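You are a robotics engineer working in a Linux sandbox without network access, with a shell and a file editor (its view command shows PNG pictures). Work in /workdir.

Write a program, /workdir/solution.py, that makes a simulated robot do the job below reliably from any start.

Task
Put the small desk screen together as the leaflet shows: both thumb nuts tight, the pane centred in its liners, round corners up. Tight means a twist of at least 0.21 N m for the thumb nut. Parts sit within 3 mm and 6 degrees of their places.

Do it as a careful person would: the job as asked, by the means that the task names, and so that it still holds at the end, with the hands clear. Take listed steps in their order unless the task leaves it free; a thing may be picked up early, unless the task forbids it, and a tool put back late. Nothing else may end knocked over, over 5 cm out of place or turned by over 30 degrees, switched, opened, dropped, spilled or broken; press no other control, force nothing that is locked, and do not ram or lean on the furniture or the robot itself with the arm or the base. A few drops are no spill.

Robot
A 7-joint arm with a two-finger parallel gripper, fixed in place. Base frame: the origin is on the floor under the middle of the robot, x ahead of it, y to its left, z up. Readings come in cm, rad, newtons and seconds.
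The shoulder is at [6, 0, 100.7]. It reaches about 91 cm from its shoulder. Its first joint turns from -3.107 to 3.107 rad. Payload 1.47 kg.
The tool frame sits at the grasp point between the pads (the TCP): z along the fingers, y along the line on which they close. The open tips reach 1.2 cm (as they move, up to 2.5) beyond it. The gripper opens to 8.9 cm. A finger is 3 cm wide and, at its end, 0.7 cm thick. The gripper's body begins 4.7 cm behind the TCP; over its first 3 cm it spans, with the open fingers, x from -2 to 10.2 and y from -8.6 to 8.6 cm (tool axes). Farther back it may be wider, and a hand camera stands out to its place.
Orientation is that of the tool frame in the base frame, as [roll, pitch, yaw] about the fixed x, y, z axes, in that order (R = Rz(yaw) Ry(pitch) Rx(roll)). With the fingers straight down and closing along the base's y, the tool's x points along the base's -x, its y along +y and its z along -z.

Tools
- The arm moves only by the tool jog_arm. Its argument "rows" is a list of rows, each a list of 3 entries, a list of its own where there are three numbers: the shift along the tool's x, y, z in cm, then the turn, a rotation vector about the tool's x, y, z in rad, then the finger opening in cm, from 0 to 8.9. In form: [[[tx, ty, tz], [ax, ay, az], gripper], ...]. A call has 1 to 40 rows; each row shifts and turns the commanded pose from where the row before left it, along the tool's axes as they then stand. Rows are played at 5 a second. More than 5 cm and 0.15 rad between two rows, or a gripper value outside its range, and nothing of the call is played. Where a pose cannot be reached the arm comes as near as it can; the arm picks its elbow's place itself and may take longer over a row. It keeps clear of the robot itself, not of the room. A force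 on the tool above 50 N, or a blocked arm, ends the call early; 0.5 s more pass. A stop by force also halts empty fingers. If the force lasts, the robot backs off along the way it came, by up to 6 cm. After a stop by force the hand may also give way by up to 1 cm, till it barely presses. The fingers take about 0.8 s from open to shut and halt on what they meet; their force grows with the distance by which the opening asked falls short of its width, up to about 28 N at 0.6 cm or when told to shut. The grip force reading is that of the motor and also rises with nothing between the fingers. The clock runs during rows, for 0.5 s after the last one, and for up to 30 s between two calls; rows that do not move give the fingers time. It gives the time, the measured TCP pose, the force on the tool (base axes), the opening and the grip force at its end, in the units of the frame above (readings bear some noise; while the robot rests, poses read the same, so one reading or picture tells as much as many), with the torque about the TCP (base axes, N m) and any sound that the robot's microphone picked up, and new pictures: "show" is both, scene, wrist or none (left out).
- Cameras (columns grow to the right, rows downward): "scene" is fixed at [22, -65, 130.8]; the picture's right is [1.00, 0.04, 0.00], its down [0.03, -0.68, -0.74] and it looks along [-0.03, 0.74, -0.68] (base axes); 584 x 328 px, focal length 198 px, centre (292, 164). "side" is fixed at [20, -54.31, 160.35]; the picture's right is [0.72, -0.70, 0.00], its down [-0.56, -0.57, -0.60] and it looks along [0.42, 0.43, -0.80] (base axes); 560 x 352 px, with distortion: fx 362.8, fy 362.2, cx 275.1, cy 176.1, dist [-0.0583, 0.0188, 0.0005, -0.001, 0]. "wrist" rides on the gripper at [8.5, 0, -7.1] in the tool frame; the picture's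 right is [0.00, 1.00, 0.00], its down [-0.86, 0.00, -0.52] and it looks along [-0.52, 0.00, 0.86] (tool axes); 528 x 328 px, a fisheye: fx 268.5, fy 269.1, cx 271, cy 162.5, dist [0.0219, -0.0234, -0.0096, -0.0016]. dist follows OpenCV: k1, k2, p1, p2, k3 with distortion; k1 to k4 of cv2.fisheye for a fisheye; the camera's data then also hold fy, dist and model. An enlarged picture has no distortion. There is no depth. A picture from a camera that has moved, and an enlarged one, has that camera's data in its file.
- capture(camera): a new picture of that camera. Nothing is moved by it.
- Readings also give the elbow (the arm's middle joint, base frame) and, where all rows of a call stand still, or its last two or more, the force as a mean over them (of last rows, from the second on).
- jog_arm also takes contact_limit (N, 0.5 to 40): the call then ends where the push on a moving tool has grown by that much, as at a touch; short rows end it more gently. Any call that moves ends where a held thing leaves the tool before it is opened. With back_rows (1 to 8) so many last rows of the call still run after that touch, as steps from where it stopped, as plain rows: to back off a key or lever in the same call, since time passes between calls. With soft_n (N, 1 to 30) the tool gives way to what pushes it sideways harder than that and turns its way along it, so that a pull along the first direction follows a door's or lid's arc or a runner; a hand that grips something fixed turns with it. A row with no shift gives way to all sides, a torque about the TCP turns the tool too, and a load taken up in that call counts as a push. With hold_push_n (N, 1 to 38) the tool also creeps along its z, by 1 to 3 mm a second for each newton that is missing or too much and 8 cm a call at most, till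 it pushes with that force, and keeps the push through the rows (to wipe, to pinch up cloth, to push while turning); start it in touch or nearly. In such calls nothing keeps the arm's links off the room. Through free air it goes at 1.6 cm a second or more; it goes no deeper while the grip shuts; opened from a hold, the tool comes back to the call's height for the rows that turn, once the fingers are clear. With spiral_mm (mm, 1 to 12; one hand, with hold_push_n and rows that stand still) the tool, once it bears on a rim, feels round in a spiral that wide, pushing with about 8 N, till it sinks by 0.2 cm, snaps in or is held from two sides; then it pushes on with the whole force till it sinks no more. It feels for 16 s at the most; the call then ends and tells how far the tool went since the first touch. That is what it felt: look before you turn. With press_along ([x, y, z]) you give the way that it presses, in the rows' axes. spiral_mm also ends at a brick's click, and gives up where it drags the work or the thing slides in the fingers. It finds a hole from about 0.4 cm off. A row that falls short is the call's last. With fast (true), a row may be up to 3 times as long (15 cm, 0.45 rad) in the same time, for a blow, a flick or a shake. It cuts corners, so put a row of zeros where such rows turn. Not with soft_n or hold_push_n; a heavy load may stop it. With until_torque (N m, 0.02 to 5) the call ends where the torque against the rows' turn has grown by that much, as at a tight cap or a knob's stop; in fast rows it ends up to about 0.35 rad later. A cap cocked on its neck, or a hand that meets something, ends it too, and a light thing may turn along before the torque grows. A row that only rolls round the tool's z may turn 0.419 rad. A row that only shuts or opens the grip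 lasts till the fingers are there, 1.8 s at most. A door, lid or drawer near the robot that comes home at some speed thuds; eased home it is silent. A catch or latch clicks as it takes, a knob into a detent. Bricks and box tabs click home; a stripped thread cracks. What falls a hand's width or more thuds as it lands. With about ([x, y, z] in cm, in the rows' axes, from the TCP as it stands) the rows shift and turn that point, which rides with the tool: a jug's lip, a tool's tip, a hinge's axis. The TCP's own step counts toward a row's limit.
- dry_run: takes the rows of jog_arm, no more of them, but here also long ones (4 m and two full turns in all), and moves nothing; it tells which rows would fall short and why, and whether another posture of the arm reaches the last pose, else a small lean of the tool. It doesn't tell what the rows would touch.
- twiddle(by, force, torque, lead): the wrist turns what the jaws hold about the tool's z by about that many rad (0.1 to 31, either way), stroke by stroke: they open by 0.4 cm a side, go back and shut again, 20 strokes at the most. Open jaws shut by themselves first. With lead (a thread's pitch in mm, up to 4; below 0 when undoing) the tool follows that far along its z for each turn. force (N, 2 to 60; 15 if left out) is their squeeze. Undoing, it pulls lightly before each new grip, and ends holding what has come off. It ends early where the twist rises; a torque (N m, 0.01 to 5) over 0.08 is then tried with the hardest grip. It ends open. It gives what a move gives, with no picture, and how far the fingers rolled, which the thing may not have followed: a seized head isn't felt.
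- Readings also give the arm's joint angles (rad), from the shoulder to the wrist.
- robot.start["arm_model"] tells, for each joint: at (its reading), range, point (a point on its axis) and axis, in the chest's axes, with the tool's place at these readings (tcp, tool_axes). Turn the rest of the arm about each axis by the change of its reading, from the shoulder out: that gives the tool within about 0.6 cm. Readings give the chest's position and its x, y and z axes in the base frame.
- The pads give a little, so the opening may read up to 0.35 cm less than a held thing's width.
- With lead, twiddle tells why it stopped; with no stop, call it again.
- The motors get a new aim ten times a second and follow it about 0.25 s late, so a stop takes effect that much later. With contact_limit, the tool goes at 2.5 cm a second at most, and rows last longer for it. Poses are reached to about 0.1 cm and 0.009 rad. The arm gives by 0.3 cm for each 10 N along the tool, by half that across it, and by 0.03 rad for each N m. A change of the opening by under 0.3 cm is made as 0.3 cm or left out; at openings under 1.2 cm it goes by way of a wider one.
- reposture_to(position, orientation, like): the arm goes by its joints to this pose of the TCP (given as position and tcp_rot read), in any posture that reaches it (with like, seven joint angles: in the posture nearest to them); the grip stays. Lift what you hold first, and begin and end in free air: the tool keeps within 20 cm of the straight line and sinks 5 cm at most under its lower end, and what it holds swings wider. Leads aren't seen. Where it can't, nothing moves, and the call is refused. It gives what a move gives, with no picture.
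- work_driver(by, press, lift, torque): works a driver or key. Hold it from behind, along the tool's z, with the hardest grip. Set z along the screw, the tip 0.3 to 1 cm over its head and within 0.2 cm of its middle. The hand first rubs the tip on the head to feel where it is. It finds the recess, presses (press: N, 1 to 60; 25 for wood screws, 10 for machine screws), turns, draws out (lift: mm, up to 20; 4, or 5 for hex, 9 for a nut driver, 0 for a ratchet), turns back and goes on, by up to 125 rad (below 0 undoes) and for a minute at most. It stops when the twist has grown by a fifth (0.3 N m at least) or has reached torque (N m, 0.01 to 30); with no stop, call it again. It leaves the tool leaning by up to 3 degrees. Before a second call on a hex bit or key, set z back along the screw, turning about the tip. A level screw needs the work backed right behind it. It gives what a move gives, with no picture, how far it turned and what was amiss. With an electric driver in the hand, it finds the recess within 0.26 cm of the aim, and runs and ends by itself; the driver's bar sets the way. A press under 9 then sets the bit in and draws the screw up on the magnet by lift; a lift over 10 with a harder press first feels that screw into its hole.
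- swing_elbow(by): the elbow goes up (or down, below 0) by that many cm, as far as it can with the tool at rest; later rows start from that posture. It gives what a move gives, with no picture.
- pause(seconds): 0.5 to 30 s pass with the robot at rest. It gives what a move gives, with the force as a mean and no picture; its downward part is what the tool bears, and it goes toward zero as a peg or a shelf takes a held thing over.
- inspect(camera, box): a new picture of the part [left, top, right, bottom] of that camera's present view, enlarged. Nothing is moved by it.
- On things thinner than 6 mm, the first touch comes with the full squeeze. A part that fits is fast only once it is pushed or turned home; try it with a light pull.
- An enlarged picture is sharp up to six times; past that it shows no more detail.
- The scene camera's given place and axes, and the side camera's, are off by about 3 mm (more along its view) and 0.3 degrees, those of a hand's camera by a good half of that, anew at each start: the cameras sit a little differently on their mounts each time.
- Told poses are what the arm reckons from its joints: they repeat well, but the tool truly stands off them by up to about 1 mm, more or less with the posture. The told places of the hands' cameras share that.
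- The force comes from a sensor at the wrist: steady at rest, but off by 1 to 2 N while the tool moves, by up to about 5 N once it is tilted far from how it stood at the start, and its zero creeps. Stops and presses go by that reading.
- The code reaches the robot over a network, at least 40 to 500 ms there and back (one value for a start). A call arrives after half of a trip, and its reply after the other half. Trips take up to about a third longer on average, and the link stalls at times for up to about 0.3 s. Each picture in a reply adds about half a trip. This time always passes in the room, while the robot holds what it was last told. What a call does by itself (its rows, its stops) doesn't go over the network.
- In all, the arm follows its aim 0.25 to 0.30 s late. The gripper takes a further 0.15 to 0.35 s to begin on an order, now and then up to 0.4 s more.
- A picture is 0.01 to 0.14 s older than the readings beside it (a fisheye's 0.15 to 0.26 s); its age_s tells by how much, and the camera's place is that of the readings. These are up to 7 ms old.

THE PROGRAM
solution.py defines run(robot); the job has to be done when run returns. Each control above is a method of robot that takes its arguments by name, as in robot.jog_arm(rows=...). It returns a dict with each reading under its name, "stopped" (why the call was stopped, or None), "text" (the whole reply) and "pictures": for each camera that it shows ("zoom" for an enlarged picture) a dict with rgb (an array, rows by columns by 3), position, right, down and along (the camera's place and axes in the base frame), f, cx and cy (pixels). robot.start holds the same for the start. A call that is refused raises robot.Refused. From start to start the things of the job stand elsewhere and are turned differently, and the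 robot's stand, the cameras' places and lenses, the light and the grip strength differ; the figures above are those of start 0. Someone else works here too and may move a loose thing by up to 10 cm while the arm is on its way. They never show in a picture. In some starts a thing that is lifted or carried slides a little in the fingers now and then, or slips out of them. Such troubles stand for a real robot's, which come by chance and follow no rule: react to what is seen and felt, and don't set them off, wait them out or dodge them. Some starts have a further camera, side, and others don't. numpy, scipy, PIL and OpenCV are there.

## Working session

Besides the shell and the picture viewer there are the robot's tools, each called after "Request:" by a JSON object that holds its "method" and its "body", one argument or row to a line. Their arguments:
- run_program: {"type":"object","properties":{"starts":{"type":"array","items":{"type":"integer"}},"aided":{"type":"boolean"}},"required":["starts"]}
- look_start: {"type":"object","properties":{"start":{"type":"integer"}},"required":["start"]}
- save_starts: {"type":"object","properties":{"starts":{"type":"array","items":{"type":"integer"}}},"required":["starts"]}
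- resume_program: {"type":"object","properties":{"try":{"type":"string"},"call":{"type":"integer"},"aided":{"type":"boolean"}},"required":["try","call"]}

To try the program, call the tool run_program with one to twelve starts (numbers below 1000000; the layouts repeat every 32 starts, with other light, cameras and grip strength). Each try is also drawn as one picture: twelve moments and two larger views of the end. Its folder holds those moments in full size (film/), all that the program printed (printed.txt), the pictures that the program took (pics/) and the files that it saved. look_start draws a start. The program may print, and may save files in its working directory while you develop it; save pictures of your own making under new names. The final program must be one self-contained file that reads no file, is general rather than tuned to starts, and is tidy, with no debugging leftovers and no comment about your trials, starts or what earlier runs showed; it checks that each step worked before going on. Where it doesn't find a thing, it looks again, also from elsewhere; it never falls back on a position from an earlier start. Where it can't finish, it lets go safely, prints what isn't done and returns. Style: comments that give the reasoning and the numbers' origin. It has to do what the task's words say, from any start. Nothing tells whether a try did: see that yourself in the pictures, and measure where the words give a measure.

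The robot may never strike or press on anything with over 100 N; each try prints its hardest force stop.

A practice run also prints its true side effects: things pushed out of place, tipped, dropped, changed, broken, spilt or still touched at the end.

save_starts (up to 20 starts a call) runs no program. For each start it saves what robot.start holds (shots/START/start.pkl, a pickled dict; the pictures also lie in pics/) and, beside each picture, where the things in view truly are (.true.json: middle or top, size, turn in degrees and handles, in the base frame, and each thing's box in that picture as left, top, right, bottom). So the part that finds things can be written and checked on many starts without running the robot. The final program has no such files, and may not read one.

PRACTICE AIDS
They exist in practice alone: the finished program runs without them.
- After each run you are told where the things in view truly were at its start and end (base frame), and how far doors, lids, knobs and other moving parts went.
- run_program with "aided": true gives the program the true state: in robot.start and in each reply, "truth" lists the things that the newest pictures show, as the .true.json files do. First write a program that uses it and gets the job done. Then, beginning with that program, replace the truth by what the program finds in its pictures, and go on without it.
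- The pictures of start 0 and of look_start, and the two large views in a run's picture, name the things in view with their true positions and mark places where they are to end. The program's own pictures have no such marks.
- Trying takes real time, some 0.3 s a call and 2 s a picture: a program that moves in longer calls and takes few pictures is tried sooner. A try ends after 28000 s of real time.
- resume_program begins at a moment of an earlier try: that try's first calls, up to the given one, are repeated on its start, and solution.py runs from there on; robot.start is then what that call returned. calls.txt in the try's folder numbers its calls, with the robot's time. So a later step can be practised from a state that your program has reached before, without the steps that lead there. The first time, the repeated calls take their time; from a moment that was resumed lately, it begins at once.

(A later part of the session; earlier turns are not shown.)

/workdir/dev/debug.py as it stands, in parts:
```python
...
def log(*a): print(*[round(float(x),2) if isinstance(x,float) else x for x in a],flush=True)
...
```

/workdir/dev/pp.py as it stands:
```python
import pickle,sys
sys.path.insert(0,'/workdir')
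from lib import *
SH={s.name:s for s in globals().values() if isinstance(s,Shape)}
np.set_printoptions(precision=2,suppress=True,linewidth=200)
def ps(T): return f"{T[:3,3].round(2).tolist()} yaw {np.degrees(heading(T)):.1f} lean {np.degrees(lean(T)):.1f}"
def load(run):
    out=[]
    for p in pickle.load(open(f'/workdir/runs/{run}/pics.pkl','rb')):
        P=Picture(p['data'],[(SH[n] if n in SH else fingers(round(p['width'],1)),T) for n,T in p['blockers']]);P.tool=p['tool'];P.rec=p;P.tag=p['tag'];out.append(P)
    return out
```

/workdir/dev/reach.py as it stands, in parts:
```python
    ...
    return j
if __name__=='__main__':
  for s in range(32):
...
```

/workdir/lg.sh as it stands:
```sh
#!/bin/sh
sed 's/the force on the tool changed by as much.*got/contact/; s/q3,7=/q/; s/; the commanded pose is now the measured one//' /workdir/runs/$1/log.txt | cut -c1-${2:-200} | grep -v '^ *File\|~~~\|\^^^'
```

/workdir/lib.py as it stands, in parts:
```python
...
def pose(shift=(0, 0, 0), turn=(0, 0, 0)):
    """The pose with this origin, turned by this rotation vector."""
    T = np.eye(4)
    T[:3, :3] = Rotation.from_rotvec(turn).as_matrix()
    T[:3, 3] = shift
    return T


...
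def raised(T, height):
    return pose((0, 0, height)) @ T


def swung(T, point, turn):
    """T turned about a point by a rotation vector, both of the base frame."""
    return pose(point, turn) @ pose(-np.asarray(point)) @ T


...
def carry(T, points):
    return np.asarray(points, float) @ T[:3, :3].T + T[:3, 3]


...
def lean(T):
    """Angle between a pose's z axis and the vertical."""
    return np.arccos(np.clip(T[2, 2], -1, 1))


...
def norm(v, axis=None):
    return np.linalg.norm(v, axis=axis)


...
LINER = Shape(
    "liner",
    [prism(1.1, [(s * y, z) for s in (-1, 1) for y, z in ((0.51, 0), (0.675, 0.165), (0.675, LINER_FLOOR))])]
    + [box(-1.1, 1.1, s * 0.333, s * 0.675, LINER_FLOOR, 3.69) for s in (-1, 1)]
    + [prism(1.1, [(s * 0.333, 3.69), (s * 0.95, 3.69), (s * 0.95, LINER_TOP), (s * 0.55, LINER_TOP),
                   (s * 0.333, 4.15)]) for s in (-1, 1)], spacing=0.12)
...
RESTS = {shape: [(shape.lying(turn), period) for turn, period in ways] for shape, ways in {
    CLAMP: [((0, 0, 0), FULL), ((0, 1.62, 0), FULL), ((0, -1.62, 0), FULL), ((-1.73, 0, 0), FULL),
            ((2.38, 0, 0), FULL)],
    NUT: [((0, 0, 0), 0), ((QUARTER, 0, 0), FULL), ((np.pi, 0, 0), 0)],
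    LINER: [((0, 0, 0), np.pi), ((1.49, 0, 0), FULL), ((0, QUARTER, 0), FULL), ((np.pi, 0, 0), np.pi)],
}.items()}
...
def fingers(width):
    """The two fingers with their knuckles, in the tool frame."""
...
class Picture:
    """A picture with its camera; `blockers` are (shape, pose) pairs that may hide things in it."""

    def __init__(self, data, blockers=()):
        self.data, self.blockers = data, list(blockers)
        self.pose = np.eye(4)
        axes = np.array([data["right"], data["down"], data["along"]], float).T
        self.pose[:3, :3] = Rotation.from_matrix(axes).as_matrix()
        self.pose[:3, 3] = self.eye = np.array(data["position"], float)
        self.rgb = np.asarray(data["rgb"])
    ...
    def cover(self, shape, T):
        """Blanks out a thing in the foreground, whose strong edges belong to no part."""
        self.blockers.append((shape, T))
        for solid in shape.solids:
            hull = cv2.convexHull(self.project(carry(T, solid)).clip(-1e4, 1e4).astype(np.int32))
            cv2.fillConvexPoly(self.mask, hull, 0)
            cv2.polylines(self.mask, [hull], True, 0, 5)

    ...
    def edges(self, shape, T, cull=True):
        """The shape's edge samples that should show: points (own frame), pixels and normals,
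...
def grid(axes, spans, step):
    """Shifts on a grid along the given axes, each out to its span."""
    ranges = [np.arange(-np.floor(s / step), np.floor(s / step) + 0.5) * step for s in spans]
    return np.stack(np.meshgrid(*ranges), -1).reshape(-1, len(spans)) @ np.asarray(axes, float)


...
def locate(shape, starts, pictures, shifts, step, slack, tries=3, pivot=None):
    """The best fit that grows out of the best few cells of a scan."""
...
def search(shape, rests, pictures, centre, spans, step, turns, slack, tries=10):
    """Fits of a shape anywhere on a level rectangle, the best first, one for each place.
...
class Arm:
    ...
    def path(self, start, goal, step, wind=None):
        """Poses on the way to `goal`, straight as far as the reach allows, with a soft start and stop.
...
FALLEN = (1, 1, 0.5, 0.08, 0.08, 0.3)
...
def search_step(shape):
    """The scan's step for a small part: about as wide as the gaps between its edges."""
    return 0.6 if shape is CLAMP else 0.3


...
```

Request:
{"method": "run_program", "body": {
  "starts": [0,2,4,5,7,12,6,9,11,1,13,17],
  "aided": true
}}

```text
start 0: the program ran to its end; ended at 326 s after 103 calls; force stops 0; side effects: none; picture: runs/020_start0/film.png
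truly, at the start (base frame, cm): screen foot plate middle [67.2, -21.6, 76.5], turned -65.0 degrees; screen clamp middle [71.8, 20.1, 78.6], turned -84.0 degrees; clamp liner middle [61.8, 22.3, 77.6], turned -78.0 degrees; screen clamp middle [71.9, 11.1, 78.6], turned -95.0 degrees; clamp liner middle [61.8, 17.3, 77.6], turned -110.0 degrees; frosted pane middle [62.0, -48.5, 84.7], turned 4.0 degrees; thumb nut middle [61.9, 11.8, 76.2], turned -90.0 degrees; thumb nut middle [61.9, 6.6, 76.2], turned -90.0 degrees; parts tray middle [68.3, 14.3, 75.5], turned -90.0 degrees
truly, at the end (base frame, cm): screen foot plate middle [67.2, -21.6, 76.5], turned -65.0 degrees; screen clamp middle [71.8, 20.1, 78.6], turned -84.0 degrees; clamp liner middle [68.0, -3.9, 75.8], turned -166.0 degrees; screen clamp middle [71.9, 11.1, 78.6], turned -95.0 degrees; clamp liner middle [61.8, 17.3, 77.6], turned -110.0 degrees; frosted pane middle [62.0, -48.5, 84.7], turned 4.0 degrees; thumb nut middle [61.9, 11.8, 76.2], turned -90.0 degrees; thumb nut middle [61.9, 6.6, 76.2], turned -90.0 degrees; parts tray middle [68.3, 14.3, 75.5], turned -90.0 degrees; leaflet middle [91.7, -13.9, 88.3], turned -91.0 degrees

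start 2: the program ran to its end; ended at 1011 s after 271 calls; force stops 0; side effects: none; picture: runs/020_start2/film.png
truly, at the start (base frame, cm): screen foot plate middle [58.7, -11.1, 76.5], turned -81.0 degrees; screen clamp middle [66.1, 31.5, 78.6], turned -83.0 degrees; clamp liner middle [56.0, 33.6, 77.6], turned -77.0 degrees; screen clamp middle [66.2, 22.5, 78.6], turned -94.0 degrees; clamp liner middle [56.1, 28.6, 77.6], turned -109.0 degrees; frosted pane middle [61.2, -40.3, 84.7], turned -1.0 degrees; thumb nut middle [56.2, 23.1, 76.2], turned -89.0 degrees; thumb nut middle [56.3, 17.9, 76.2], turned -89.0 degrees; parts tray middle [62.7, 25.7, 75.5], turned -89.0 degrees
truly, at the end (base frame, cm): screen foot plate middle [58.7, -11.1, 76.5], turned -81.0 degrees; screen clamp middle [66.1, 31.5, 78.6], turned -83.0 degrees; clamp liner middle [56.0, 33.6, 77.6], turned -77.0 degrees; screen clamp middle [66.2, 22.5, 78.6], turned -94.0 degrees; clamp liner middle [57.6, 20.5, 77.1], turned 136.0 degrees; frosted pane middle [61.2, -40.3, 84.7], turned -1.0 degrees; thumb nut middle [56.2, 23.1, 76.2], turned -89.0 degrees; thumb nut middle [56.3, 17.9, 76.2], turned -89.0 degrees; parts tray middle [62.7, 25.7, 75.5], turned -89.0 degrees
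truly, parts that move: spray trigger turns from 0 (shut) to 19 (open) degrees: -0 at the start, -0 to -0 on the way, -0 at the end; spray nozzle turns from 0 (shut) to 90 (open) degrees: 0 at the start, 0 to 0 on the way, 0 at the end

start 4: the program ran to its end; ended at 282 s after 106 calls; force stops 0; side effects: none; picture: runs/020_start4/film.png
truly, at the start (base frame, cm): screen foot plate middle [63.1, -9.7, 76.5], turned -117.0 degrees; screen clamp middle [70.1, 31.7, 78.6], turned -81.0 degrees; clamp liner middle [60.0, 33.4, 77.6], turned -75.0 degrees; screen clamp middle [70.6, 22.7, 78.6], turned -92.0 degrees; clamp liner middle [60.3, 28.4, 77.6], turned -107.0 degrees; frosted pane middle [69.1, -43.9, 84.7], turned 8.0 degrees; thumb nut middle [60.5, 22.9, 76.2], turned -87.0 degrees; thumb nut middle [60.8, 17.7, 76.2], turned -87.0 degrees
truly, at the end (base frame, cm): screen foot plate middle [63.1, -9.7, 76.5], turned -117.0 degrees; screen clamp middle [70.1, 31.7, 78.6], turned -81.0 degrees; clamp liner middle [60.0, 33.4, 77.6], turned -75.0 degrees; screen clamp middle [70.6, 22.7, 78.6], turned -92.0 degrees; clamp liner middle [63.7, 20.8, 76.2], turned -22.0 degrees; frosted pane middle [69.1, -43.9, 84.7], turned 8.0 degrees; thumb nut middle [60.5, 22.9, 76.2], turned -87.0 degrees; thumb nut middle [60.8, 17.7, 76.2], turned -87.0 degrees; parts tray middle [66.9, 25.8, 75.5], turned -87.0 degrees
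truly, parts that move: spray trigger turns from 0 (shut) to 19 (open) degrees: -0 at the start, -0 to -0 on the way, -0 at the end; spray nozzle turns from 0 (shut) to 90 (open) degrees: 0 at the start, 0 to 0 on the way, 0 at the end

start 5: the program ran to its end; ended at 169 s after 71 calls; force stops 0; side effects: none; picture: runs/020_start5/film.png
truly, at the start (base frame, cm): screen foot plate middle [64.7, -10.4, 76.5], turned -89.0 degrees; screen clamp middle [61.2, 31.8, 78.6], turned -72.0 degrees; clamp liner middle [50.9, 31.8, 77.6], turned -66.0 degrees; screen clamp middle [63.1, 23.0, 78.6], turned -83.0 degrees; clamp liner middle [52.0, 26.9, 77.6], turned -98.0 degrees; frosted pane middle [60.5, -39.7, 84.7], turned 16.0 degrees; thumb nut middle [53.2, 21.6, 76.2], turned -78.0 degrees; thumb nut middle [54.3, 16.5, 76.2], turned -78.0 degrees; parts tray middle [59.0, 25.4, 75.5], turned -78.0 degrees
truly, at the end (base frame, cm): screen foot plate middle [64.7, -10.4, 76.5], turned -89.0 degrees; screen clamp middle [61.2, 31.8, 78.6], turned -72.0 degrees; clamp liner middle [57.7, 31.3, 78.4], turned -32.0 degrees; screen clamp middle [63.1, 23.0, 78.6], turned -83.0 degrees; clamp liner middle [52.0, 26.9, 77.6], turned -98.0 degrees; frosted pane middle [60.5, -39.7, 84.7], turned 16.0 degrees; thumb nut middle [53.2, 21.6, 76.2], turned -78.0 degrees; thumb nut middle [54.3, 16.5, 76.2], turned -78.0 degrees; parts tray middle [59.0, 25.4, 75.5], turned -78.0 degrees
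truly, parts that move: spray trigger turns from 0 (shut) to 19 (open) degrees: -0 at the start, -0 to -0 on the way, -0 at the end; spray nozzle turns from 0 (shut) to 90 (open) degrees: 0 at the start, 0 to 0 on the way, 0 at the end

start 7: the program ran to its end; ended at 154 s after 71 calls; force stops 0; side effects: none; picture: runs/020_start7/film.png
truly, at the start (base frame, cm): screen foot plate middle [59.2, -8.9, 76.5], turned 90.0 degrees; screen clamp middle [63.7, 31.6, 78.6], turned -85.0 degrees; clamp liner middle [53.7, 34.0, 77.6], turned -79.0 degrees; screen clamp middle [63.5, 22.6, 78.6], turned -96.0 degrees; clamp liner middle [53.6, 29.1, 77.6], turned -111.0 degrees; frosted pane middle [57.6, -36.6, 84.7], turned 5.0 degrees; thumb nut middle [53.5, 23.6, 76.2], turned -91.0 degrees; thumb nut middle [53.4, 18.4, 76.2], turned -91.0 degrees; parts tray middle [60.0, 25.9, 75.5], turned -91.0 degrees
truly, at the end (base frame, cm): screen foot plate middle [59.2, -8.9, 76.5], turned 90.0 degrees; screen clamp middle [63.7, 31.6, 78.6], turned -85.0 degrees; clamp liner middle [54.1, 32.0, 77.6], turned -1.0 degrees; screen clamp middle [63.5, 22.6, 78.6], turned -96.0 degrees; clamp liner middle [52.7, 26.4, 77.4], turned -58.0 degrees; frosted pane middle [57.6, -36.6, 84.7], turned 5.0 degrees; thumb nut middle [53.5, 23.6, 76.2], turned -91.0 degrees; thumb nut middle [53.4, 18.4, 76.2], turned -91.0 degrees; parts tray middle [60.0, 25.9, 75.5], turned -91.0 degrees
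truly, parts that move: spray trigger turns from 0 (shut) to 19 (open) degrees: -0 at the start, -0 to -0 on the way, -0 at the end; spray nozzle turns from 0 (shut) to 90 (open) degrees: 0 at the start, 0 to 0 on the way, 0 at the end

start 12: the program ran to its end; ended at 421 s after 160 calls; force stops 0; side effects: none; picture: runs/020_start12/film.png
truly, at the start (base frame, cm): screen foot plate middle [69.4, -14.9, 76.5], turned -98.0 degrees; screen clamp middle [71.5, 26.3, 78.6], turned -83.0 degrees; clamp liner middle [61.5, 28.4, 77.6], turned -77.0 degrees; screen clamp middle [71.6, 17.2, 78.6], turned -94.0 degrees; clamp liner middle [61.5, 23.4, 77.6], turned -109.0 degrees; frosted pane middle [58.6, -45.8, 84.7], turned -2.0 degrees; thumb nut middle [61.6, 17.9, 76.2], turned -89.0 degrees; thumb nut middle [61.7, 12.7, 76.2], turned -89.0 degrees; parts tray middle [68.1, 20.5, 75.5], turned -89.0 degrees
truly, at the end (base frame, cm): screen foot plate middle [69.4, -14.9, 76.5], turned -98.0 degrees; screen clamp middle [71.5, 26.3, 78.6], turned -83.0 degrees; clamp liner middle [69.1, 12.8, 76.5], turned 75.0 degrees; screen clamp middle [71.6, 17.2, 78.6], turned -94.0 degrees; clamp liner middle [61.5, 23.4, 77.6], turned -109.0 degrees; frosted pane middle [58.6, -45.8, 84.7], turned -2.0 degrees; thumb nut middle [61.6, 17.9, 76.2], turned -89.0 degrees; thumb nut middle [64.7, 13.1, 76.2], turned -92.0 degrees; parts tray middle [68.1, 20.5, 75.5], turned -89.0 degrees; leaflet middle [92.7, -13.6, 88.3], turned -86.0 degrees

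start 6: the program ran to its end; ended at 373 s after 164 calls; force stops 0; side effects: none; picture: runs/020_start6/film.png
truly, at the start (base frame, cm): screen foot plate middle [58.5, -17.7, 76.5], turned -86.0 degrees; screen clamp middle [58.9, 20.4, 78.6], turned -82.0 degrees; clamp liner middle [48.8, 22.2, 77.6], turned -76.0 degrees; screen clamp middle [59.2, 11.4, 78.6], turned -93.0 degrees; clamp liner middle [49.0, 17.2, 77.6], turned -108.0 degrees; frosted pane middle [49.9, -45.9, 84.7], turned -1.0 degrees; thumb nut middle [49.2, 11.7, 76.2], turned -88.0 degrees; thumb nut middle [49.4, 6.5, 76.2], turned -88.0 degrees; pane stand middle [49.9, -45.9, 77.2], turned -91.0 degrees; leaflet middle [81.5, -17.5, 88.3], turned -85.0 degrees
truly, at the end (base frame, cm): screen foot plate middle [58.5, -17.7, 76.5], turned -86.0 degrees; screen clamp middle [58.9, 20.4, 78.6], turned -82.0 degrees; clamp liner middle [48.8, 22.2, 77.6], turned -76.0 degrees; screen clamp middle [59.2, 11.4, 78.6], turned -93.0 degrees; clamp liner middle [49.0, 17.2, 77.6], turned -108.0 degrees; frosted pane middle [49.9, -45.9, 84.7], turned -1.0 degrees; thumb nut middle [54.2, 5.8, 76.2], turned -51.0 degrees; thumb nut middle [49.4, 6.6, 76.2], turned -86.0 degrees; parts tray middle [55.6, 14.5, 75.5], turned -88.0 degrees; leaflet middle [81.5, -17.5, 88.3], turned -85.0 degrees
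truly, parts that move: spray trigger turns from 0 (shut) to 19 (open) degrees: -0 at the start, -0 to -0 on the way, -0 at the end; spray nozzle turns from 0 (shut) to 90 (open) degrees: 0 at the start, 0 to 0 on the way, 0 at the end

start 9: the program ran to its end; ended at 188 s after 89 calls; force stops 0; side effects: none; picture: runs/020_start9/film.png
truly, at the start (base frame, cm): screen foot plate middle [69.4, -16.2, 76.5], turned -105.0 degrees; screen clamp middle [69.1, 25.2, 78.6], turned -84.0 degrees; clamp liner middle [59.0, 27.5, 77.6], turned -78.0 degrees; screen clamp middle [69.1, 16.2, 78.6], turned -95.0 degrees; clamp liner middle [59.1, 22.5, 77.6], turned -110.0 degrees; frosted pane middle [61.6, -47.1, 84.7], turned -16.0 degrees; thumb nut middle [59.1, 17.0, 76.2], turned -90.0 degrees; thumb nut middle [59.1, 11.8, 76.2], turned -90.0 degrees; parts tray middle [65.6, 19.5, 75.5], turned -90.0 degrees
truly, at the end (base frame, cm): screen foot plate middle [69.4, -16.2, 76.5], turned -105.0 degrees; screen clamp middle [69.1, 25.2, 78.6], turned -84.0 degrees; clamp liner middle [59.0, 27.5, 77.6], turned -78.0 degrees; screen clamp middle [69.1, 16.2, 78.6], turned -95.0 degrees; clamp liner middle [59.1, 22.5, 77.6], turned -110.0 degrees; frosted pane middle [61.6, -47.1, 84.7], turned -16.0 degrees; thumb nut middle [59.1, 17.0, 76.2], turned -90.0 degrees; thumb nut middle [63.8, 9.5, 76.2], turned -15.0 degrees; parts tray middle [65.6, 19.5, 75.5], turned -90.0 degrees; leaflet middle [92.2, -14.6, 88.3], turned -91.0 degrees
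truly, parts that move: spray trigger turns from 0 (shut) to 19 (open) degrees: -0 at the start, -0 to -0 on the way, -0 at the end; spray nozzle turns from 0 (shut) to 90 (open) degrees: 0 at the start, 0 to 0 on the way, 0 at the end

start 11: the program ran to its end; ended at 1001 s after 500 calls; force stops 0; side effects: none; picture: runs/020_start11/film.png
truly, at the start (base frame, cm): screen foot plate middle [62.2, -12.5, 76.5], turned -74.0 degrees; screen clamp middle [64.5, 25.7, 78.6], turned -84.0 degrees; clamp liner middle [54.5, 28.0, 77.6], turned -78.0 degrees; screen clamp middle [64.5, 16.7, 78.6], turned -95.0 degrees; clamp liner middle [54.5, 23.0, 77.6], turned -110.0 degrees; frosted pane middle [56.4, -41.9, 84.7], turned 17.0 degrees; thumb nut middle [54.5, 17.5, 76.2], turned -90.0 degrees; thumb nut middle [54.5, 12.3, 76.2], turned -90.0 degrees; pane stand middle [56.4, -41.9, 77.2], turned -73.0 degrees
truly, at the end (base frame, cm): screen foot plate middle [62.2, -12.5, 76.5], turned -74.0 degrees; screen clamp middle [64.5, 25.7, 78.6], turned -84.0 degrees; clamp liner middle [54.5, 28.0, 77.6], turned -78.0 degrees; screen clamp middle [64.5, 16.7, 78.6], turned -95.0 degrees; clamp liner middle [54.5, 23.0, 77.6], turned -110.0 degrees; frosted pane middle [56.4, -41.9, 84.7], turned 17.0 degrees; thumb nut middle [56.1, 17.2, 76.8], turned -167.0 degrees; thumb nut middle [57.3, 9.7, 76.8], turned 70.0 degrees; squeegee middle [54.0, 72.0, 76.2], turned -90.0 degrees; paper ball middle [73.0, 66.0, 76.6], turned -90.0 degrees; paper cup middle [80.0, 78.0, 80.6], turned -90.0 degrees; parts tray middle [61.0, 20.0, 75.5], turned -90.0 degrees
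truly, parts that move: spray trigger turns from 0 (shut) to 19 (open) degrees: -0 at the start, -0 to -0 on the way, -0 at the end; spray nozzle turns from 0 (shut) to 90 (open) degrees: 0 at the start, 0 to 0 on the way, 0 at the end

start 1: the program ran to its end; ended at 1019 s after 235 calls; force stops 0; side effects: none; picture: runs/020_start1/film.png
truly, at the start (base frame, cm): screen foot plate middle [69.5, -16.5, 76.5], turned 77.0 degrees; screen clamp middle [67.8, 26.0, 78.6], turned -83.0 degrees; clamp liner middle [57.8, 28.1, 77.6], turned -77.0 degrees; screen clamp middle [67.9, 17.0, 78.6], turned -94.0 degrees; clamp liner middle [57.8, 23.1, 77.6], turned -109.0 degrees; frosted pane middle [62.5, -47.2, 84.7], turned 0.0 degrees; thumb nut middle [57.9, 17.6, 76.2], turned -89.0 degrees; thumb nut middle [58.0, 12.4, 76.2], turned -89.0 degrees; pane stand middle [62.5, -47.2, 77.2], turned -90.0 degrees
truly, at the end (base frame, cm): screen foot plate middle [69.5, -16.5, 76.5], turned 77.0 degrees; screen clamp middle [67.8, 26.0, 78.6], turned -83.0 degrees; clamp liner middle [57.8, 28.1, 77.6], turned -77.0 degrees; screen clamp middle [61.7, 14.2, 79.7], turned -95.0 degrees; clamp liner middle [57.8, 23.1, 77.6], turned -109.0 degrees; frosted pane middle [62.5, -47.2, 84.7], turned 0.0 degrees; thumb nut middle [57.9, 17.6, 76.2], turned -89.0 degrees; thumb nut middle [58.0, 12.4, 76.2], turned -89.0 degrees; parts tray middle [64.4, 20.2, 75.5], turned -89.0 degrees
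truly, parts that move: spray trigger turns from 0 (shut) to 19 (open) degrees: -0 at the start, -0 to -0 on the way, -0 at the end; spray nozzle turns from 0 (shut) to 90 (open) degrees: 0 at the start, 0 to 0 on the way, 0 at the end

start 13: the program ran to its end; ended at 1021 s after 222 calls; force stops 0; side effects: none; picture: runs/020_start13/film.png
truly, at the start (base frame, cm): screen foot plate middle [59.5, -7.1, 76.5], turned 123.0 degrees; screen clamp middle [63.4, 31.6, 78.6], turned -86.0 degrees; clamp liner middle [53.5, 34.2, 77.6], turned -80.0 degrees; screen clamp middle [63.1, 22.5, 78.6], turned -97.0 degrees; clamp liner middle [53.3, 29.2, 77.6], turned -112.0 degrees; frosted pane middle [59.2, -38.8, 84.7], turned 13.0 degrees; thumb nut middle [53.2, 23.7, 76.2], turned -92.0 degrees; thumb nut middle [53.0, 18.5, 76.2], turned -92.0 degrees; parts tray middle [59.7, 25.9, 75.5], turned -92.0 degrees
truly, at the end (base frame, cm): screen foot plate middle [59.5, -7.1, 76.5], turned 123.0 degrees; screen clamp middle [54.3, 9.3, 79.2], turned 77.0 degrees; clamp liner middle [53.5, 34.2, 77.6], turned -80.0 degrees; screen clamp middle [63.1, 22.5, 78.6], turned -97.0 degrees; clamp liner middle [53.3, 29.2, 77.6], turned -112.0 degrees; frosted pane middle [59.2, -38.8, 84.7], turned 13.0 degrees; thumb nut middle [53.2, 23.7, 76.2], turned -92.0 degrees; thumb nut middle [53.0, 18.5, 76.2], turned -92.0 degrees; parts tray middle [59.7, 25.9, 75.5], turned -92.0 degrees; leaflet middle [86.6, -4.6, 88.3], turned -93.0 degrees
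truly, parts that move: spray trigger turns from 0 (shut) to 19 (open) degrees: -0 at the start, -0 to -0 on the way, -0 at the end; spray nozzle turns from 0 (shut) to 90 (open) degrees: 0 at the start, 0 to 0 on the way, 0 at the end

start 17: the program ran to its end; ended at 523 s after 170 calls; force stops 0; side effects: none; picture: runs/020_start17/film.png
truly, at the start (base frame, cm): screen foot plate middle [66.2, -2.8, 76.5], turned -88.0 degrees; screen clamp middle [69.3, 39.7, 78.6], turned -79.0 degrees; clamp liner middle [59.1, 41.1, 77.6], turned -73.0 degrees; screen clamp middle [70.1, 30.8, 78.6], turned -90.0 degrees; clamp liner middle [59.6, 36.1, 77.6], turned -105.0 degrees; frosted pane middle [64.4, -33.3, 84.7], turned 16.0 degrees; thumb nut middle [60.0, 30.7, 76.2], turned -85.0 degrees; thumb nut middle [60.5, 25.5, 76.2], turned -85.0 degrees
truly, at the end (base frame, cm): screen foot plate middle [66.2, -2.8, 76.5], turned -88.0 degrees; screen clamp middle [69.3, 39.7, 78.6], turned -79.0 degrees; clamp liner middle [59.1, 41.1, 77.6], turned -73.0 degrees; screen clamp middle [60.7, 23.7, 77.7], turned -71.0 degrees; clamp liner middle [59.6, 36.1, 77.6], turned -105.0 degrees; frosted pane middle [64.4, -33.3, 84.7], turned 16.0 degrees; thumb nut middle [60.0, 30.7, 76.2], turned -85.0 degrees; thumb nut middle [60.6, 25.5, 76.2], turned -84.0 degrees; parts tray middle [66.3, 33.7, 75.5], turned -85.0 degrees; leaflet middle [92.6, 1.7, 88.3], turned -83.0 degrees
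truly, parts that move: spray trigger turns from 0 (shut) to 19 (open) degrees: -0 at the start, -0 to -0 on the way, -0 at the end; spray nozzle turns from 0 (shut) to 90 (open) degrees: 0 at the start, 0 to 0 on the way, 0 at the end
```

```bash
cd /workdir; cat > ev.sh <<'E'
#!/bin/sh
# ev.sh RUN: the events of a drop test
grep -h 'Trouble\|Stopped\|Error\|FETCHED\|DROPPED\|turn up\|examine\|hunt' /workdir/runs/$1/log.txt | sed 's/FIT \([0-9]*\) /\1 /; s/thumb nut/nut/g; s/yaw /y/g; s/lean /L/g; s/share /s/; s/ n [0-9]*$//; s/: stopped in row.*//; s/, / /g' | awk '{k=$0; sub(/^[0-9]+ /,"",k)} k!=p{ if ($2=="hunt") {h++; if (h>2) next} else h=0; print} {p=k}' | cut -c1-${2:-150} | head -${3:-14}
E
chmod +x ev.sh; for s in 0 2 4 5 7 12; do echo == $s; ./ev.sh 020_start$s 150 16; done
```

```text
== 0
FETCHED 1 t 61.8
DROPPED at [65.58 -1.31 79.19] y129.6 L39.1
Trouble: forced drop.
14 examine liner [67.44 -1.83 75.79] y15.4 L88.2 s0.86
Trouble: the fallen liner cannot be turned up.
17 examine liner [67.41 -1.86 75.68] y15.4 L84.0 s0.72
Trouble: the fallen liner cannot be turned up.
20 examine liner [67.47 -1.85 75.67] y13.4 L84.0 s0.84
Trouble: the fallen liner cannot be turned up.
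23 examine liner [67.44 -1.88 75.65] y13.8 L84.2 s0.84
Trouble: the fallen liner cannot be turned up.
26 examine liner [67.46 -1.89 75.69] y13.5 L83.7 s0.85
Trouble: the fallen liner cannot be turned up.
29 examine liner [67.44 -1.82 75.61] y13.7 L84.7 s0.86
Trouble: the fallen liner cannot be turned up.
32 examine liner [67.46 -1.86 75.67] y13.6 L83.9 s0.84
== 2
FETCHED 1 t 65.3
DROPPED at [61.8 2.07 78.84] y58.9 L40.7
Trouble: forced drop.
14 examine liner [60.96 2.5 76.52] y-131.3 L86.0 s0.81
   turn up [60.96 2.5 76.52] y-131.3 L86.0 tool [57.2 5.84 78.48] y138.0 L114.1 -> [62.79 17.8 80.38] y91.1 L159.9
16 examine liner [62.97 19.37 75.42] y1.3 L0.5 s0.83
FETCHED 2 t 171.2
DROPPED at [59.26 22.76 78.84] y130.4 L39.9
Trouble: forced drop.
21 examine liner [59.32 22.11 75.9] y-44.9 L83.7 s0.54
23 hunt liner [68.55 29.92 75.02] y129.2 L2.5 s0.67
23 hunt liner [67.65 32.03 75.15] y128.7 L2.3 s0.61
24 examine liner [74.58 30.54 76.5] y175.7 L86.5 s0.51
26 examine liner [74.11 23.42 76.59] y83.3 L91.5 s0.52
28 hunt liner [65.84 30.58 77.53] y-95.9 L86.8 s0.83
28 hunt liner [65.89 21.98 77.61] y-93.8 L85.6 s0.77
== 4
FETCHED 1 t 48.2
DROPPED at [63.03 17.29 79.22] y144.8 L40.9
Trouble: forced drop.
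13 examine liner [62.78 18.83 76.09] y158.1 L85.6 s0.90
Trouble: the fallen liner cannot be turned up.
16 examine liner [62.75 18.82 76.29] y158.1 L85.7 s0.81
Trouble: the fallen liner cannot be turned up.
19 examine liner [62.76 18.81 76.24] y158.2 L85.2 s0.86
Trouble: the fallen liner cannot be turned up.
22 examine liner [62.76 18.82 76.15] y158.2 L85.5 s0.92
Trouble: the fallen liner cannot be turned up.
25 examine liner [62.72 18.85 76.18] y152.0 L86.2 s0.80
Trouble: the fallen liner cannot be turned up.
28 examine liner [62.78 18.8 76.19] y158.2 L85.6 s0.89
Trouble: the fallen liner cannot be turned up.
31 examine liner [62.76 18.86 76.3] y158.3 L85.0 s0.80
== 5
FETCHED 1 t 52.3
DROPPED at [63.19 -7.44 79.24] y138.7 L41.7
Trouble: forced drop.
13 examine liner [62.91 -7.46 76.96] y-70.3 L90.3 s0.87
   turn up [62.91 -7.46 76.96] y-70.3 L90.3 tool [64.67 -12.28 78.71] y113.8 L172.9 -> [56.02 32.3 80.52] y147.2 L96.7
15 examine liner [57.45 31.46 76.21] y146.1 L0.2 s0.87
Trouble: the arm fell short of a pose.
Stopped: the arm fell short of a pose. Not done: liner 1.
== 7
FETCHED 1 t 47.2
DROPPED at [58.02 4.23 79.18] y-89.2 L38.5
Trouble: forced drop.
13 examine liner [58.33 2.45 76.82] y-88.0 L86.6 s0.88
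   turn up [58.33 2.45 76.82] y-88.0 L86.6 tool [58.49 -2.55 78.9] y86.9 L176.7 -> [52.36 32.13 80.21] y178.9 L96.7
15 examine liner [54.09 32.31 75.04] y-1.4 L0.1 s0.89
Trouble: the arm fell short of a pose.
Stopped: the arm fell short of a pose. Not done: liner 1.
== 12
FETCHED 1 t 47.1
DROPPED at [64.51 5.65 79.19] y76.0 L38.8
Trouble: forced drop.
13 examine liner [66.87 5.22 76.12] y166.6 L86.3 s0.70
Trouble: the fallen liner cannot be turned up.
16 examine liner [66.78 4.83 76.51] y167.3 L80.3 s0.73
   turn up [66.78 4.83 76.51] y167.3 L80.3 tool [67.54 9.05 78.96] y18.1 L177.9 -> [66.7 27.57 80.12] y135.8 L100.7
18 examine liner [68.51 26.69 77.14] y-125.5 L95.7 s0.85
   turn up [68.51 26.69 77.14] y-125.5 L95.7 tool [65.0 30.19 78.57] y126.1 L116.1 -> [68.12 12.46 80.26] y90.8 L147.9
20 examine liner [68.26 14.68 75.48] y-180.0 L0.1 s0.94
FETCHED 2 t 216.7
DROPPED at [65.82 -6.85 79.2] y99.5 L39.2
Trouble: forced drop.
25 examine liner [66.16 -7.83 75.89] y99.6 L0.3 s0.85
FETCHED 3 t 264.3
DROPPED at [68.26 10.87 79.19] y53.1 L38.7
```

```bash
cd /workdir && ./ev.sh 020_start12 150 30 | tail -12; for s in 6 9 11 1 13 17; do echo == $s; ./ev.sh 020_start$s 140 17; done
```

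```text
Trouble: the fallen liner cannot be turned up.
33 examine liner [68.08 11.09 76.61] y55.7 L90.0 s0.95
Trouble: the fallen liner cannot be turned up.
36 examine liner [68.1 11.08 76.75] y55.7 L90.2 s0.94
Trouble: the fallen liner cannot be turned up.
39 examine liner [68.09 11.08 76.73] y55.7 L90.2 s0.94
Trouble: the fallen liner cannot be turned up.
42 examine liner [68.08 11.09 76.7] y55.8 L90.2 s0.93
Trouble: the fallen liner cannot be turned up.
45 examine liner [68.08 11.11 76.72] y55.7 L90.0 s0.94
Trouble: the fallen liner cannot be turned up.
Stopped: the fallen liner cannot be turned up. Not done: liner 1.
== 6
FETCHED 1 t 70.5
DROPPED at [53.95 1.16 82.59] y131.5 L62.9
Trouble: forced drop.
14 examine nut [50.34 -4.78 75.99] y95.9 L96.0 s0.72
Trouble: the fallen nut cannot be turned up.
17 examine nut [53.55 -6.84 76.51] y-82.6 L94.5 s0.53
19 hunt nut [53.67 10.29 75.47] y-6.2 L9.4 s0.96
19 hunt nut [53.28 9.37 75.49] y1.5 L0.8 s0.44
20 examine nut [53.62 10.17 75.63] y0.6 L8.2 s0.92
FETCHED 2 t 138.9
DROPPED at [53.18 -4.83 82.65] y119.9 L63.1
Trouble: forced drop.
25 examine nut [55.87 1.09 75.21] y-1.2 L0.8 s0.92
Trouble: the fingers met something on the way to the nut.
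29 examine nut [55.88 1.13 75.14] y0.8 L0.5 s0.95
Trouble: the fingers met something on the way to the nut.
33 examine nut [55.88 1.13 75.09] y0.4 L0.6 s0.96
== 9
FETCHED 1 t 50.0
DROPPED at [67.93 -2.6 79.53] y53.3 L63.0
Trouble: forced drop.
13 examine nut [68.03 -3.23 75.89] y-0.2 L0.5 s0.93
FETCHED 2 t 87.3
DROPPED at [62.44 15.88 79.53] y123.0 L63.1
Trouble: forced drop.
18 examine nut [63.4 16.1 75.63] y0.6 L9.5 s0.95
FETCHED 3 t 132.2
DROPPED at [60.65 14.04 82.81] y114.0 L62.3
Trouble: forced drop.
23 examine nut [63.87 9.56 75.41] y-0.3 L0.4 s0.95
FETCHED 4 t 178.0
    hand.set_down(hand.source); raise RuntimeError('done')
RuntimeError: done
== 11
FETCHED 1 t 49.4
DROPPED at [57.43 12.57 82.87] y140.7 L62.9
Trouble: forced drop.
13 examine nut [57.42 9.36 77.16] y1.7 L93.4 s0.62
15 hunt nut [58.0 9.47 74.79] y0.0 L3.3 s0.69
15 hunt nut [54.92 22.78 75.18] y0.0 L5.4 s0.48
16 examine nut [57.49 9.42 77.31] y-70.3 L176.7 s0.58
18 hunt nut [65.92 13.52 75.6] y-167.4 L90.5 s0.77
18 hunt nut [57.86 9.39 76.62] y156.5 L177.1 s0.74
19 examine nut [63.26 9.45 76.33] y-0.7 L90.6 s0.57
21 hunt nut [58.13 9.64 75.08] y-2.0 L6.3 s0.63
21 hunt nut [54.29 23.04 74.53] y0.0 L4.7 s0.60
22 examine nut [49.22 23.11 77.43] y89.9 L90.9 s0.64
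24 hunt nut [62.21 3.86 76.53] y105.4 L93.7 s0.81
24 hunt nut [57.36 9.49 76.76] y-2.5 L172.3 s0.72
25 examine nut [65.87 2.39 76.79] y-74.5 L87.9 s0.55
27 hunt nut [77.91 -9.48 74.99] y-0.9 L4.9 s0.47
== 1
FETCHED 1 t 53.4
DROPPED at [67.39 9.53 80.47] y132.4 L51.9
Trouble: forced drop.
13 examine clamp [68.63 8.67 76.41] y129.7 L10.3 s0.84
FETCHED 2 t 106.0
DROPPED at [67.74 1.7 80.6] y123.9 L51.4
Trouble: forced drop.
18 examine clamp [66.64 0.59 77.7] y149.2 L90.5 s0.67
20 hunt clamp [70.49 2.41 75.61] y-103.3 L3.9 s0.35
20 hunt clamp [77.72 6.82 75.73] y100.2 L0.2 s0.15
22 examine clamp [66.76 0.68 77.93] y150.9 L87.8 s0.67
24 examine clamp [66.6 0.7 77.78] y150.2 L92.1 s0.62
26 hunt clamp [76.09 27.04 75.62] y97.2 L0.8 s0.68
26 hunt clamp [77.07 22.17 75.98] y1.8 L5.3 s0.28
27 examine clamp [73.36 24.53 83.37] y-6.6 L99.9 s0.50
29 hunt clamp [75.38 28.06 83.93] y-170.8 L104.9 s0.66
29 hunt clamp [75.4 18.39 76.47] y-1.7 L97.7 s0.51
== 13
FETCHED 1 t 71.2
DROPPED at [61.58 15.96 80.65] y156.1 L51.6
Trouble: forced drop.
14 examine clamp [64.08 15.77 76.36] y146.8 L2.9 s0.69
17 examine clamp [63.92 15.7 76.25] y149.6 L9.0 s0.79
FETCHED 2 t 168.3
DROPPED at [58.87 9.72 80.67] y87.8 L51.5
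Trouble: forced drop.
22 examine clamp [57.94 8.45 76.69] y74.9 L2.8 s0.63
24 hunt clamp [60.1 16.18 75.49] y-95.0 L3.0 s0.43
24 hunt clamp [60.26 6.12 75.33] y-146.7 L1.8 s0.38
26 examine clamp [62.12 -2.64 77.44] y-139.5 L136.2 s0.38
28 examine clamp [50.25 15.8 76.86] y179.7 L136.4 s0.51
30 hunt clamp [62.22 22.95 75.22] y82.8 L6.0 s0.46
30 hunt clamp [53.06 23.87 75.37] y-177.4 L1.8 s0.32
34 examine clamp [61.67 -21.8 76.38] y28.1 L99.8 s0.36
36 examine clamp [77.32 -16.0 84.03] y-4.7 L100.4 s0.48
== 17
FETCHED 1 t 52.6
DROPPED at [70.18 25.61 80.81] y66.6 L51.6
Trouble: forced drop.
12 examine clamp [70.32 26.59 75.22] y69.4 L0.6 s0.84
FETCHED 2 t 108.0
DROPPED at [65.55 19.85 80.53] y115.4 L51.4
Trouble: forced drop.
17 examine clamp [63.09 20.21 77.13] y100.9 L94.5 s0.50
19 hunt clamp [57.21 29.27 75.04] y-167.3 L3.8 s0.51
19 hunt clamp [56.08 33.48 75.29] y-164.1 L1.9 s0.33
21 examine clamp [64.68 21.84 77.81] y110.0 L93.2 s0.88
   turn up [64.68 21.84 77.81] y110.0 L93.2 tool [57.83 23.35 79.03] y113.8 L122.9 -> [69.96 29.61 79.0] y95.4 L143.9
Trouble: the clamp is not between the fingers.
24 examine clamp [64.7 21.85 77.65] y111.3 L93.1 s0.91
   turn up [64.7 21.85 77.65] y111.3 L93.1 tool [58.13 22.63 79.75] y-66.4 L158.1 -> [67.32 25.61 78.21] y-84.6 L108.8
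Trouble: the clamp is not between the fingers.
27 examine clamp [64.73 21.91 77.71] y111.2 L93.3 s0.89
```

```bash
cd /workdir && python3 - <<'E'
import cv2,glob,numpy as np
f=lambda r,n: cv2.resize(cv2.imread(glob.glob(f'runs/020_start{r}/o{n:03d}_*')[0]),(320,320))
L=[(2,21),(2,22),(6,14),(6,17),(11,13),(11,14),(1,18),(1,19),(13,22),(13,23),(17,17),(17,21)]
cv2.imwrite('v.png',np.vstack([np.hstack([f(*a) for a in L[k:k+4]]) for k in (0,4,8)]))
E
./lg.sh 020_start7 220 | grep -A9 'turn up' | cut -c1-330;  grep -h '^t: ' runs/020_start7/log.txt | sed -n 2,3p | cut -c1-900
```

```text
   turn up [58.33, 2.45, 76.82] yaw -88.0 lean 86.6 tool [58.49, -2.55, 78.9] yaw 86.9 lean 176.7 -> [52.36, 32.13, 80.21] yaw 178.9 lean 96.7
  #36 jog_ n=5 {'contact_limit': 8} t=86.6 p=[58.49, -2.56, 83.91] F=[0.2, 0.2, 0.1] T=[-0.02, 0.02, 0.0] w=3.87 g=0.1 q-0.2,0.1,1.4 
  #38 jog_ n=12 {'contact_limit': 6} t=90.8 p=[58.46, -2.56, 78.83] F=[0.1, 0.0, 0.1] T=[-0.01, 0.03, -0.01] w=3.87 g=0.0 q-0.1,0.1,1.4 
  #40 jog_ n=11 {'contact_limit': 12} t=95.2 p=[58.52, -2.59, 83.62] F=[0.0, 0.0, -0.1] T=[0.0, 0.01, -0.02] w=1.87 g=28.2 q-0.1,0.1,1.4 
   carry at 4
  #42 jog_ n=6 {'contact_limit': 8} t=103.7 p=[52.41, 32.14, 82.26] F=[-1.8, 0.2, -1.7] T=[-0.04, -0.2, -0.04] w=1.85 g=27.7 q0.8,0.1,2.9 
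  #43 jog_ n=21 {'contact_limit': 4} t=107.7 p=[52.45, 32.2, 80.14] F=[-2.0, 0.3, -1.1] T=[-0.02, -0.16, -0.04] w=1.85 g=27.8 q0.8,0.1,2.9 ["stopped in row 17: contact"]
FIT 15 examine liner [54.09, 32.31, 75.04] yaw -1.4 lean 0.1 share 0.89 n 612
FIT 16 examine liner [54.09, 32.31, 75.04] yaw -1.4 lean 0.1 share 0.89 n 612
  #51 jog_ n=15  t=131.2 p=[53.38, 32.62, 86.05] F=[0.1, 0.1, -0.1] T=[-0.02, 0.02, -0.01] w=3.41 g=0.1 q0.7,-0.6,2.1 ['out of reach, approached as far as the arm can: row 13 (row 13: the arm is stretched; short by 0.5 c
t: 131.2 | position: [53.38, 32.62, 86.05] | tcp_rot: [-3.14, -0.063, 1.443] | wrist_force: [0.1, 0.1, -0.1] | wrist_torque: [-0.02, 0.02, -0.01] | width: 3.41 | grip_force: 0.1 | joint angles: [0.684, 1.25, -0.641, 0.443, -2.484, -1.499, 2.119] | elbow: [30.6, 15.99, 105.89] | out of reach, approached as far as the arm can: row 13 (row 13: the arm is stretched; short by 0.5 cm and 0.07 rad) | joints allow a turn about the tool's z of: [1.047, -5.236] | chest position: [-0.01, 0.01, 100.7] | chest axes: [[1.0, 0.0, 0.0], [0.0, 1.0, 0.0], [0.0, 0.0, 1.0]]
t: 133.8 | position: [53.3, 32.5, 88.08] | tcp_rot: [3.137, -0.067, 1.443] | wrist_force: [-0.1, 0.1, -0.3] | wrist_torque: [-0.01, -0.01, -0.02] | width: 4.4 | grip_force: 0.0 | joint angles: [0.675, 1.241, -0.675, 0.398, -2.454, -1.543, 2.128] | elbow: [30.71, 15.6, 106.29] | out of reach, approached as far as the arm can: row 1 (row 1: joint 6 at its end (1 is at the shoulder); short by 1.0 cm and 0.0 rad) | joints allow a turn about the tool's z of: [1.047, -5.061] | chest position: [-0.01, 0.01, 100.7] | chest axes: [[1.0, 0.0, 0.0], [0.0, 1.0, 0.0], [0.0, 0.0, 1.0]]
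```

View /workdir/v.png

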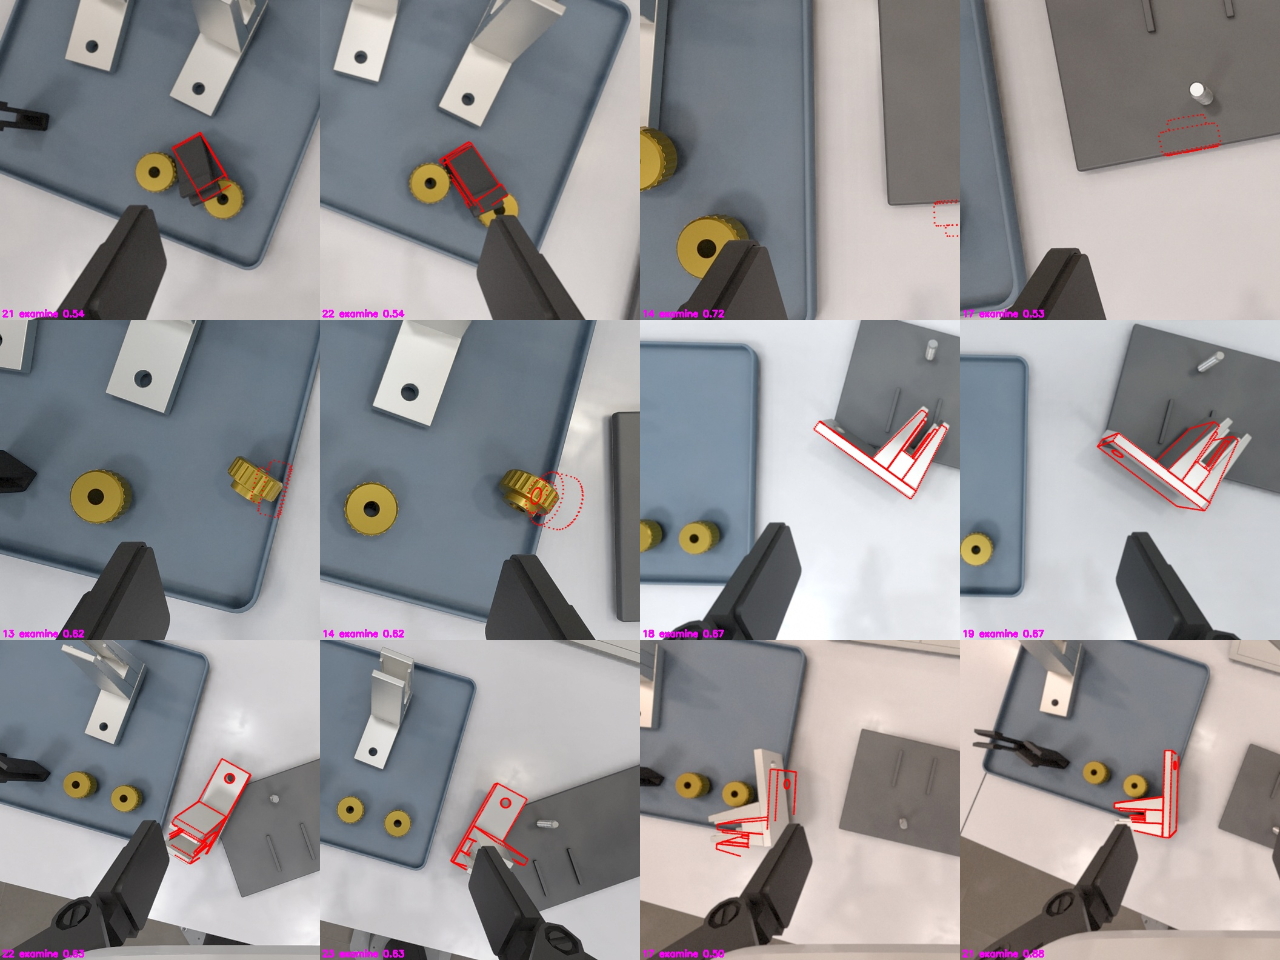

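```bash
cd /workdir && cat > dev/t_exam.py <<'E'
import sys,time; sys.path.insert(0,'/workdir/dev')
from pp import *
import lib
SH['liner']=LINER
def pair(run,i):
    pk=pickle.load(open(f'/workdir/runs/{run}/pics.pkl','rb')); out=[]
    for p in pk[i:i+2]:
        P=Picture(p['data'],[(SH[n],T) for n,T in p['blockers'] if n!='fingers']); P.cover(fingers(round(p['width'],1)),p['tool']); out.append(P)
    # centre: where the two optical axes meet
    A=sum(np.eye(3)-np.outer(d,d) for d in [ray(P) for P in out]); b=sum((np.eye(3)-np.outer(ray(P),ray(P)))@P.eye for P in out)
    c=np.linalg.solve(A,b)
    z=[q for q in pk if q['tag']=='foot plate'][-1]['fits'][0][1][2,3]+0.2
    return SH[pk[i]['fits'][0][0]],out,np.r_[c[:2],z],pk[i]['fits'][0]
def ray(P):
    d=P.pose[:3,:3]@np.r_[(P.size/2-P.centre)/P.focal,1]; return d/norm(d)
CASES=[(2,21),(11,13),(11,16),(1,18),(1,22),(1,24),(13,14),(13,22),(17,17),(12,13),(12,16),(0,17),(6,14),(6,17),(2,24),(2,26),(11,19),(11,22),(1,27),(13,28)]
FREE=(1,1,1,0.3,0.3,0.3)
def polish(shape,fit,pictures):
    step=search_step(shape)/2
    ways=grid(np.eye(3),(1,1,1),1); ways=ways[norm(ways,1)>0]; ways/=norm(ways,1)[:,None]
    for _ in range(5):
        T=fit.pose
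        starts=[T]+[swung(T,carry(T,shape.middle),a*w) for a in (0.15,0.32,0.5) for w in ways]
        new=locate(shape,starts,pictures,grid(np.eye(3),(4.1*step,)*3,step),step,FREE,6)
        new.share*=min(1,1.5*max(p.edges(shape,new.pose)[3] for p in pictures))
        if new.share<fit.share+0.01: break
        fit=new
    return fit
if __name__=='__main__':
  ims=[]
  for s,i in CASES[int(sys.argv[1])::2]:
    shape,pics,c,old=pair(f'020_start{s}',i); t=time.time()
    rests=[(raised(r,h),per) for r,per in RESTS[shape] for h in (-0.1,0.7)]
    fits=sorted([f for r,per in rests for f in search(shape,[r],pics,c,(4,4),search_step(shape),per,FALLEN,4)],key=lambda f:-f.share)
    t1=time.time(); pol=[polish(shape,f,pics) for f in fits[:5]]; b=max(pol,key=lambda f:f.share)
    print(s,i,shape.name,'old %.2f'%old[2],[round(float(f.share),2) for f in fits[:5]],[round(float(f.share),2) for f in pol],carry(b.pose,shape.middle),'lean %.0f'%np.degrees(lean(b.pose)),'t %.0f %.0f'%(t1-t,time.time()-t1),flush=True)
E
export OMP_NUM_THREADS=1 OPENBLAS_NUM_THREADS=1; (python3 dev/t_exam.py 0 > /tmp/a.txt & python3 dev/t_exam.py 1 > /tmp/b.txt; wait); paste -d'\n' /tmp/a.txt /tmp/b.txt
```

```text
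2 21 liner old 0.54 [0.51, 0.48, 0.37, 0.36, 0.35] [0.51, 0.66, 0.37, 0.36, 0.46] [57.88 20.53 77.05] lean 59 t 9 14
11 13 thumb nut old 0.62 [0.97, 0.63, 0.56, 0.55, 0.54] [0.97, 0.63, 0.56, 0.55, 0.54] [54.61 17.44 76.06] lean 6 t 3 6
11 16 thumb nut old 0.58 [0.55, 0.51, 0.5, 0.49, 0.49] [0.55, 0.6, 0.54, 0.49, 0.55] [57.7   8.43 76.34] lean 102 t 3 12
1 18 clamp old 0.67 [0.69, 0.67, 0.41, 0.37, 0.37] [0.89, 0.89, 0.41, 0.37, 0.4] [67.81 -4.05 78.18] lean 75 t 12 15
1 22 clamp old 0.67 [0.64, 0.63, 0.6, 0.59, 0.4] [0.89, 0.89, 0.74, 0.74, 0.52] [67.85 -3.97 78.18] lean 75 t 11 22
1 24 clamp old 0.62 [0.61, 0.56, 0.54, 0.52, 0.52] [0.9, 0.9, 0.73, 0.74, 0.52] [67.85 -3.95 78.08] lean 75 t 10 21
13 14 clamp old 0.69 [0.7, 0.66, 0.42, 0.4, 0.4] [0.91, 0.91, 0.48, 0.4, 0.4] [62.3  12.44 79.01] lean 11 t 14 18
13 22 clamp old 0.63 [0.59, 0.5, 0.43, 0.42, 0.4] [0.83, 0.84, 0.58, 0.54, 0.44] [54.45  9.65 79.24] lean 14 t 12 23
17 17 clamp old 0.50 [0.51, 0.49, 0.45, 0.39, 0.36] [0.85, 0.91, 0.94, 0.45, 0.36] [60.5  23.54 77.5 ] lean 94 t 11 16
12 13 liner old 0.70 [0.71, 0.5, 0.47, 0.46, 0.46] [0.88, 0.5, 0.47, 0.54, 0.46] [67.28  7.34 76.64] lean 67 t 9 12
12 16 liner old 0.73 [0.73, 0.72, 0.46, 0.44, 0.43] [0.73, 0.94, 0.55, 0.44, 0.7] [67.27  7.32 76.55] lean 68 t 9 16
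0 17 liner old 0.72 [0.76, 0.53, 0.43, 0.39, 0.33] [0.81, 0.81, 0.48, 0.39, 0.33] [67.99 -3.86 75.44] lean 86 t 8 12
6 14 thumb nut old 0.72 [0.71, 0.7, 0.69, 0.67, 0.65] [0.74, 0.73, 0.73, 0.67, 0.73] [51.01 -4.47 74.95] lean 96 t 3 8
6 17 thumb nut old 0.53 [0.52, 0.47, 0.47, 0.46, 0.45] [0.6, 0.47, 0.59, 0.5, 0.6] [52.79 -6.55 73.94] lean 88 t 3 11
2 24 liner old 0.51 [0.55, 0.51, 0.48, 0.47, 0.46] [0.55, 0.55, 0.51, 0.47, 0.52] [73.99 32.69 76.47] lean 93 t 8 15
2 26 liner old 0.52 [0.54, 0.5, 0.49, 0.48, 0.46] [0.54, 0.5, 0.55, 0.48, 0.46] [73.85 34.07 77.32] lean 10 t 9 9
11 19 thumb nut old 0.57 [0.53, 0.44, 0.42, 0.34, 0.34] [0.53, 0.49, 0.5, 0.7, 0.5] [62.1   8.65 75.7 ] lean 91 t 3 12
11 22 thumb nut old 0.64 [0.55, 0.53, 0.52, 0.5, 0.46] [0.62, 0.6, 0.6, 0.62, 0.46] [49.67 23.47 76.09] lean 92 t 3 14
1 27 clamp old 0.50 [0.47, 0.47, 0.45, 0.43, 0.42] [0.66, 0.56, 0.56, 0.55, 0.61] [72.93 26.77 79.53] lean 117 t 11 28
13 28 clamp old 0.51 [0.55, 0.49, 0.49, 0.48, 0.46] [0.64, 0.58, 0.63, 0.61, 0.62] [50.76 26.63 77.95] lean 99 t 10 27
```

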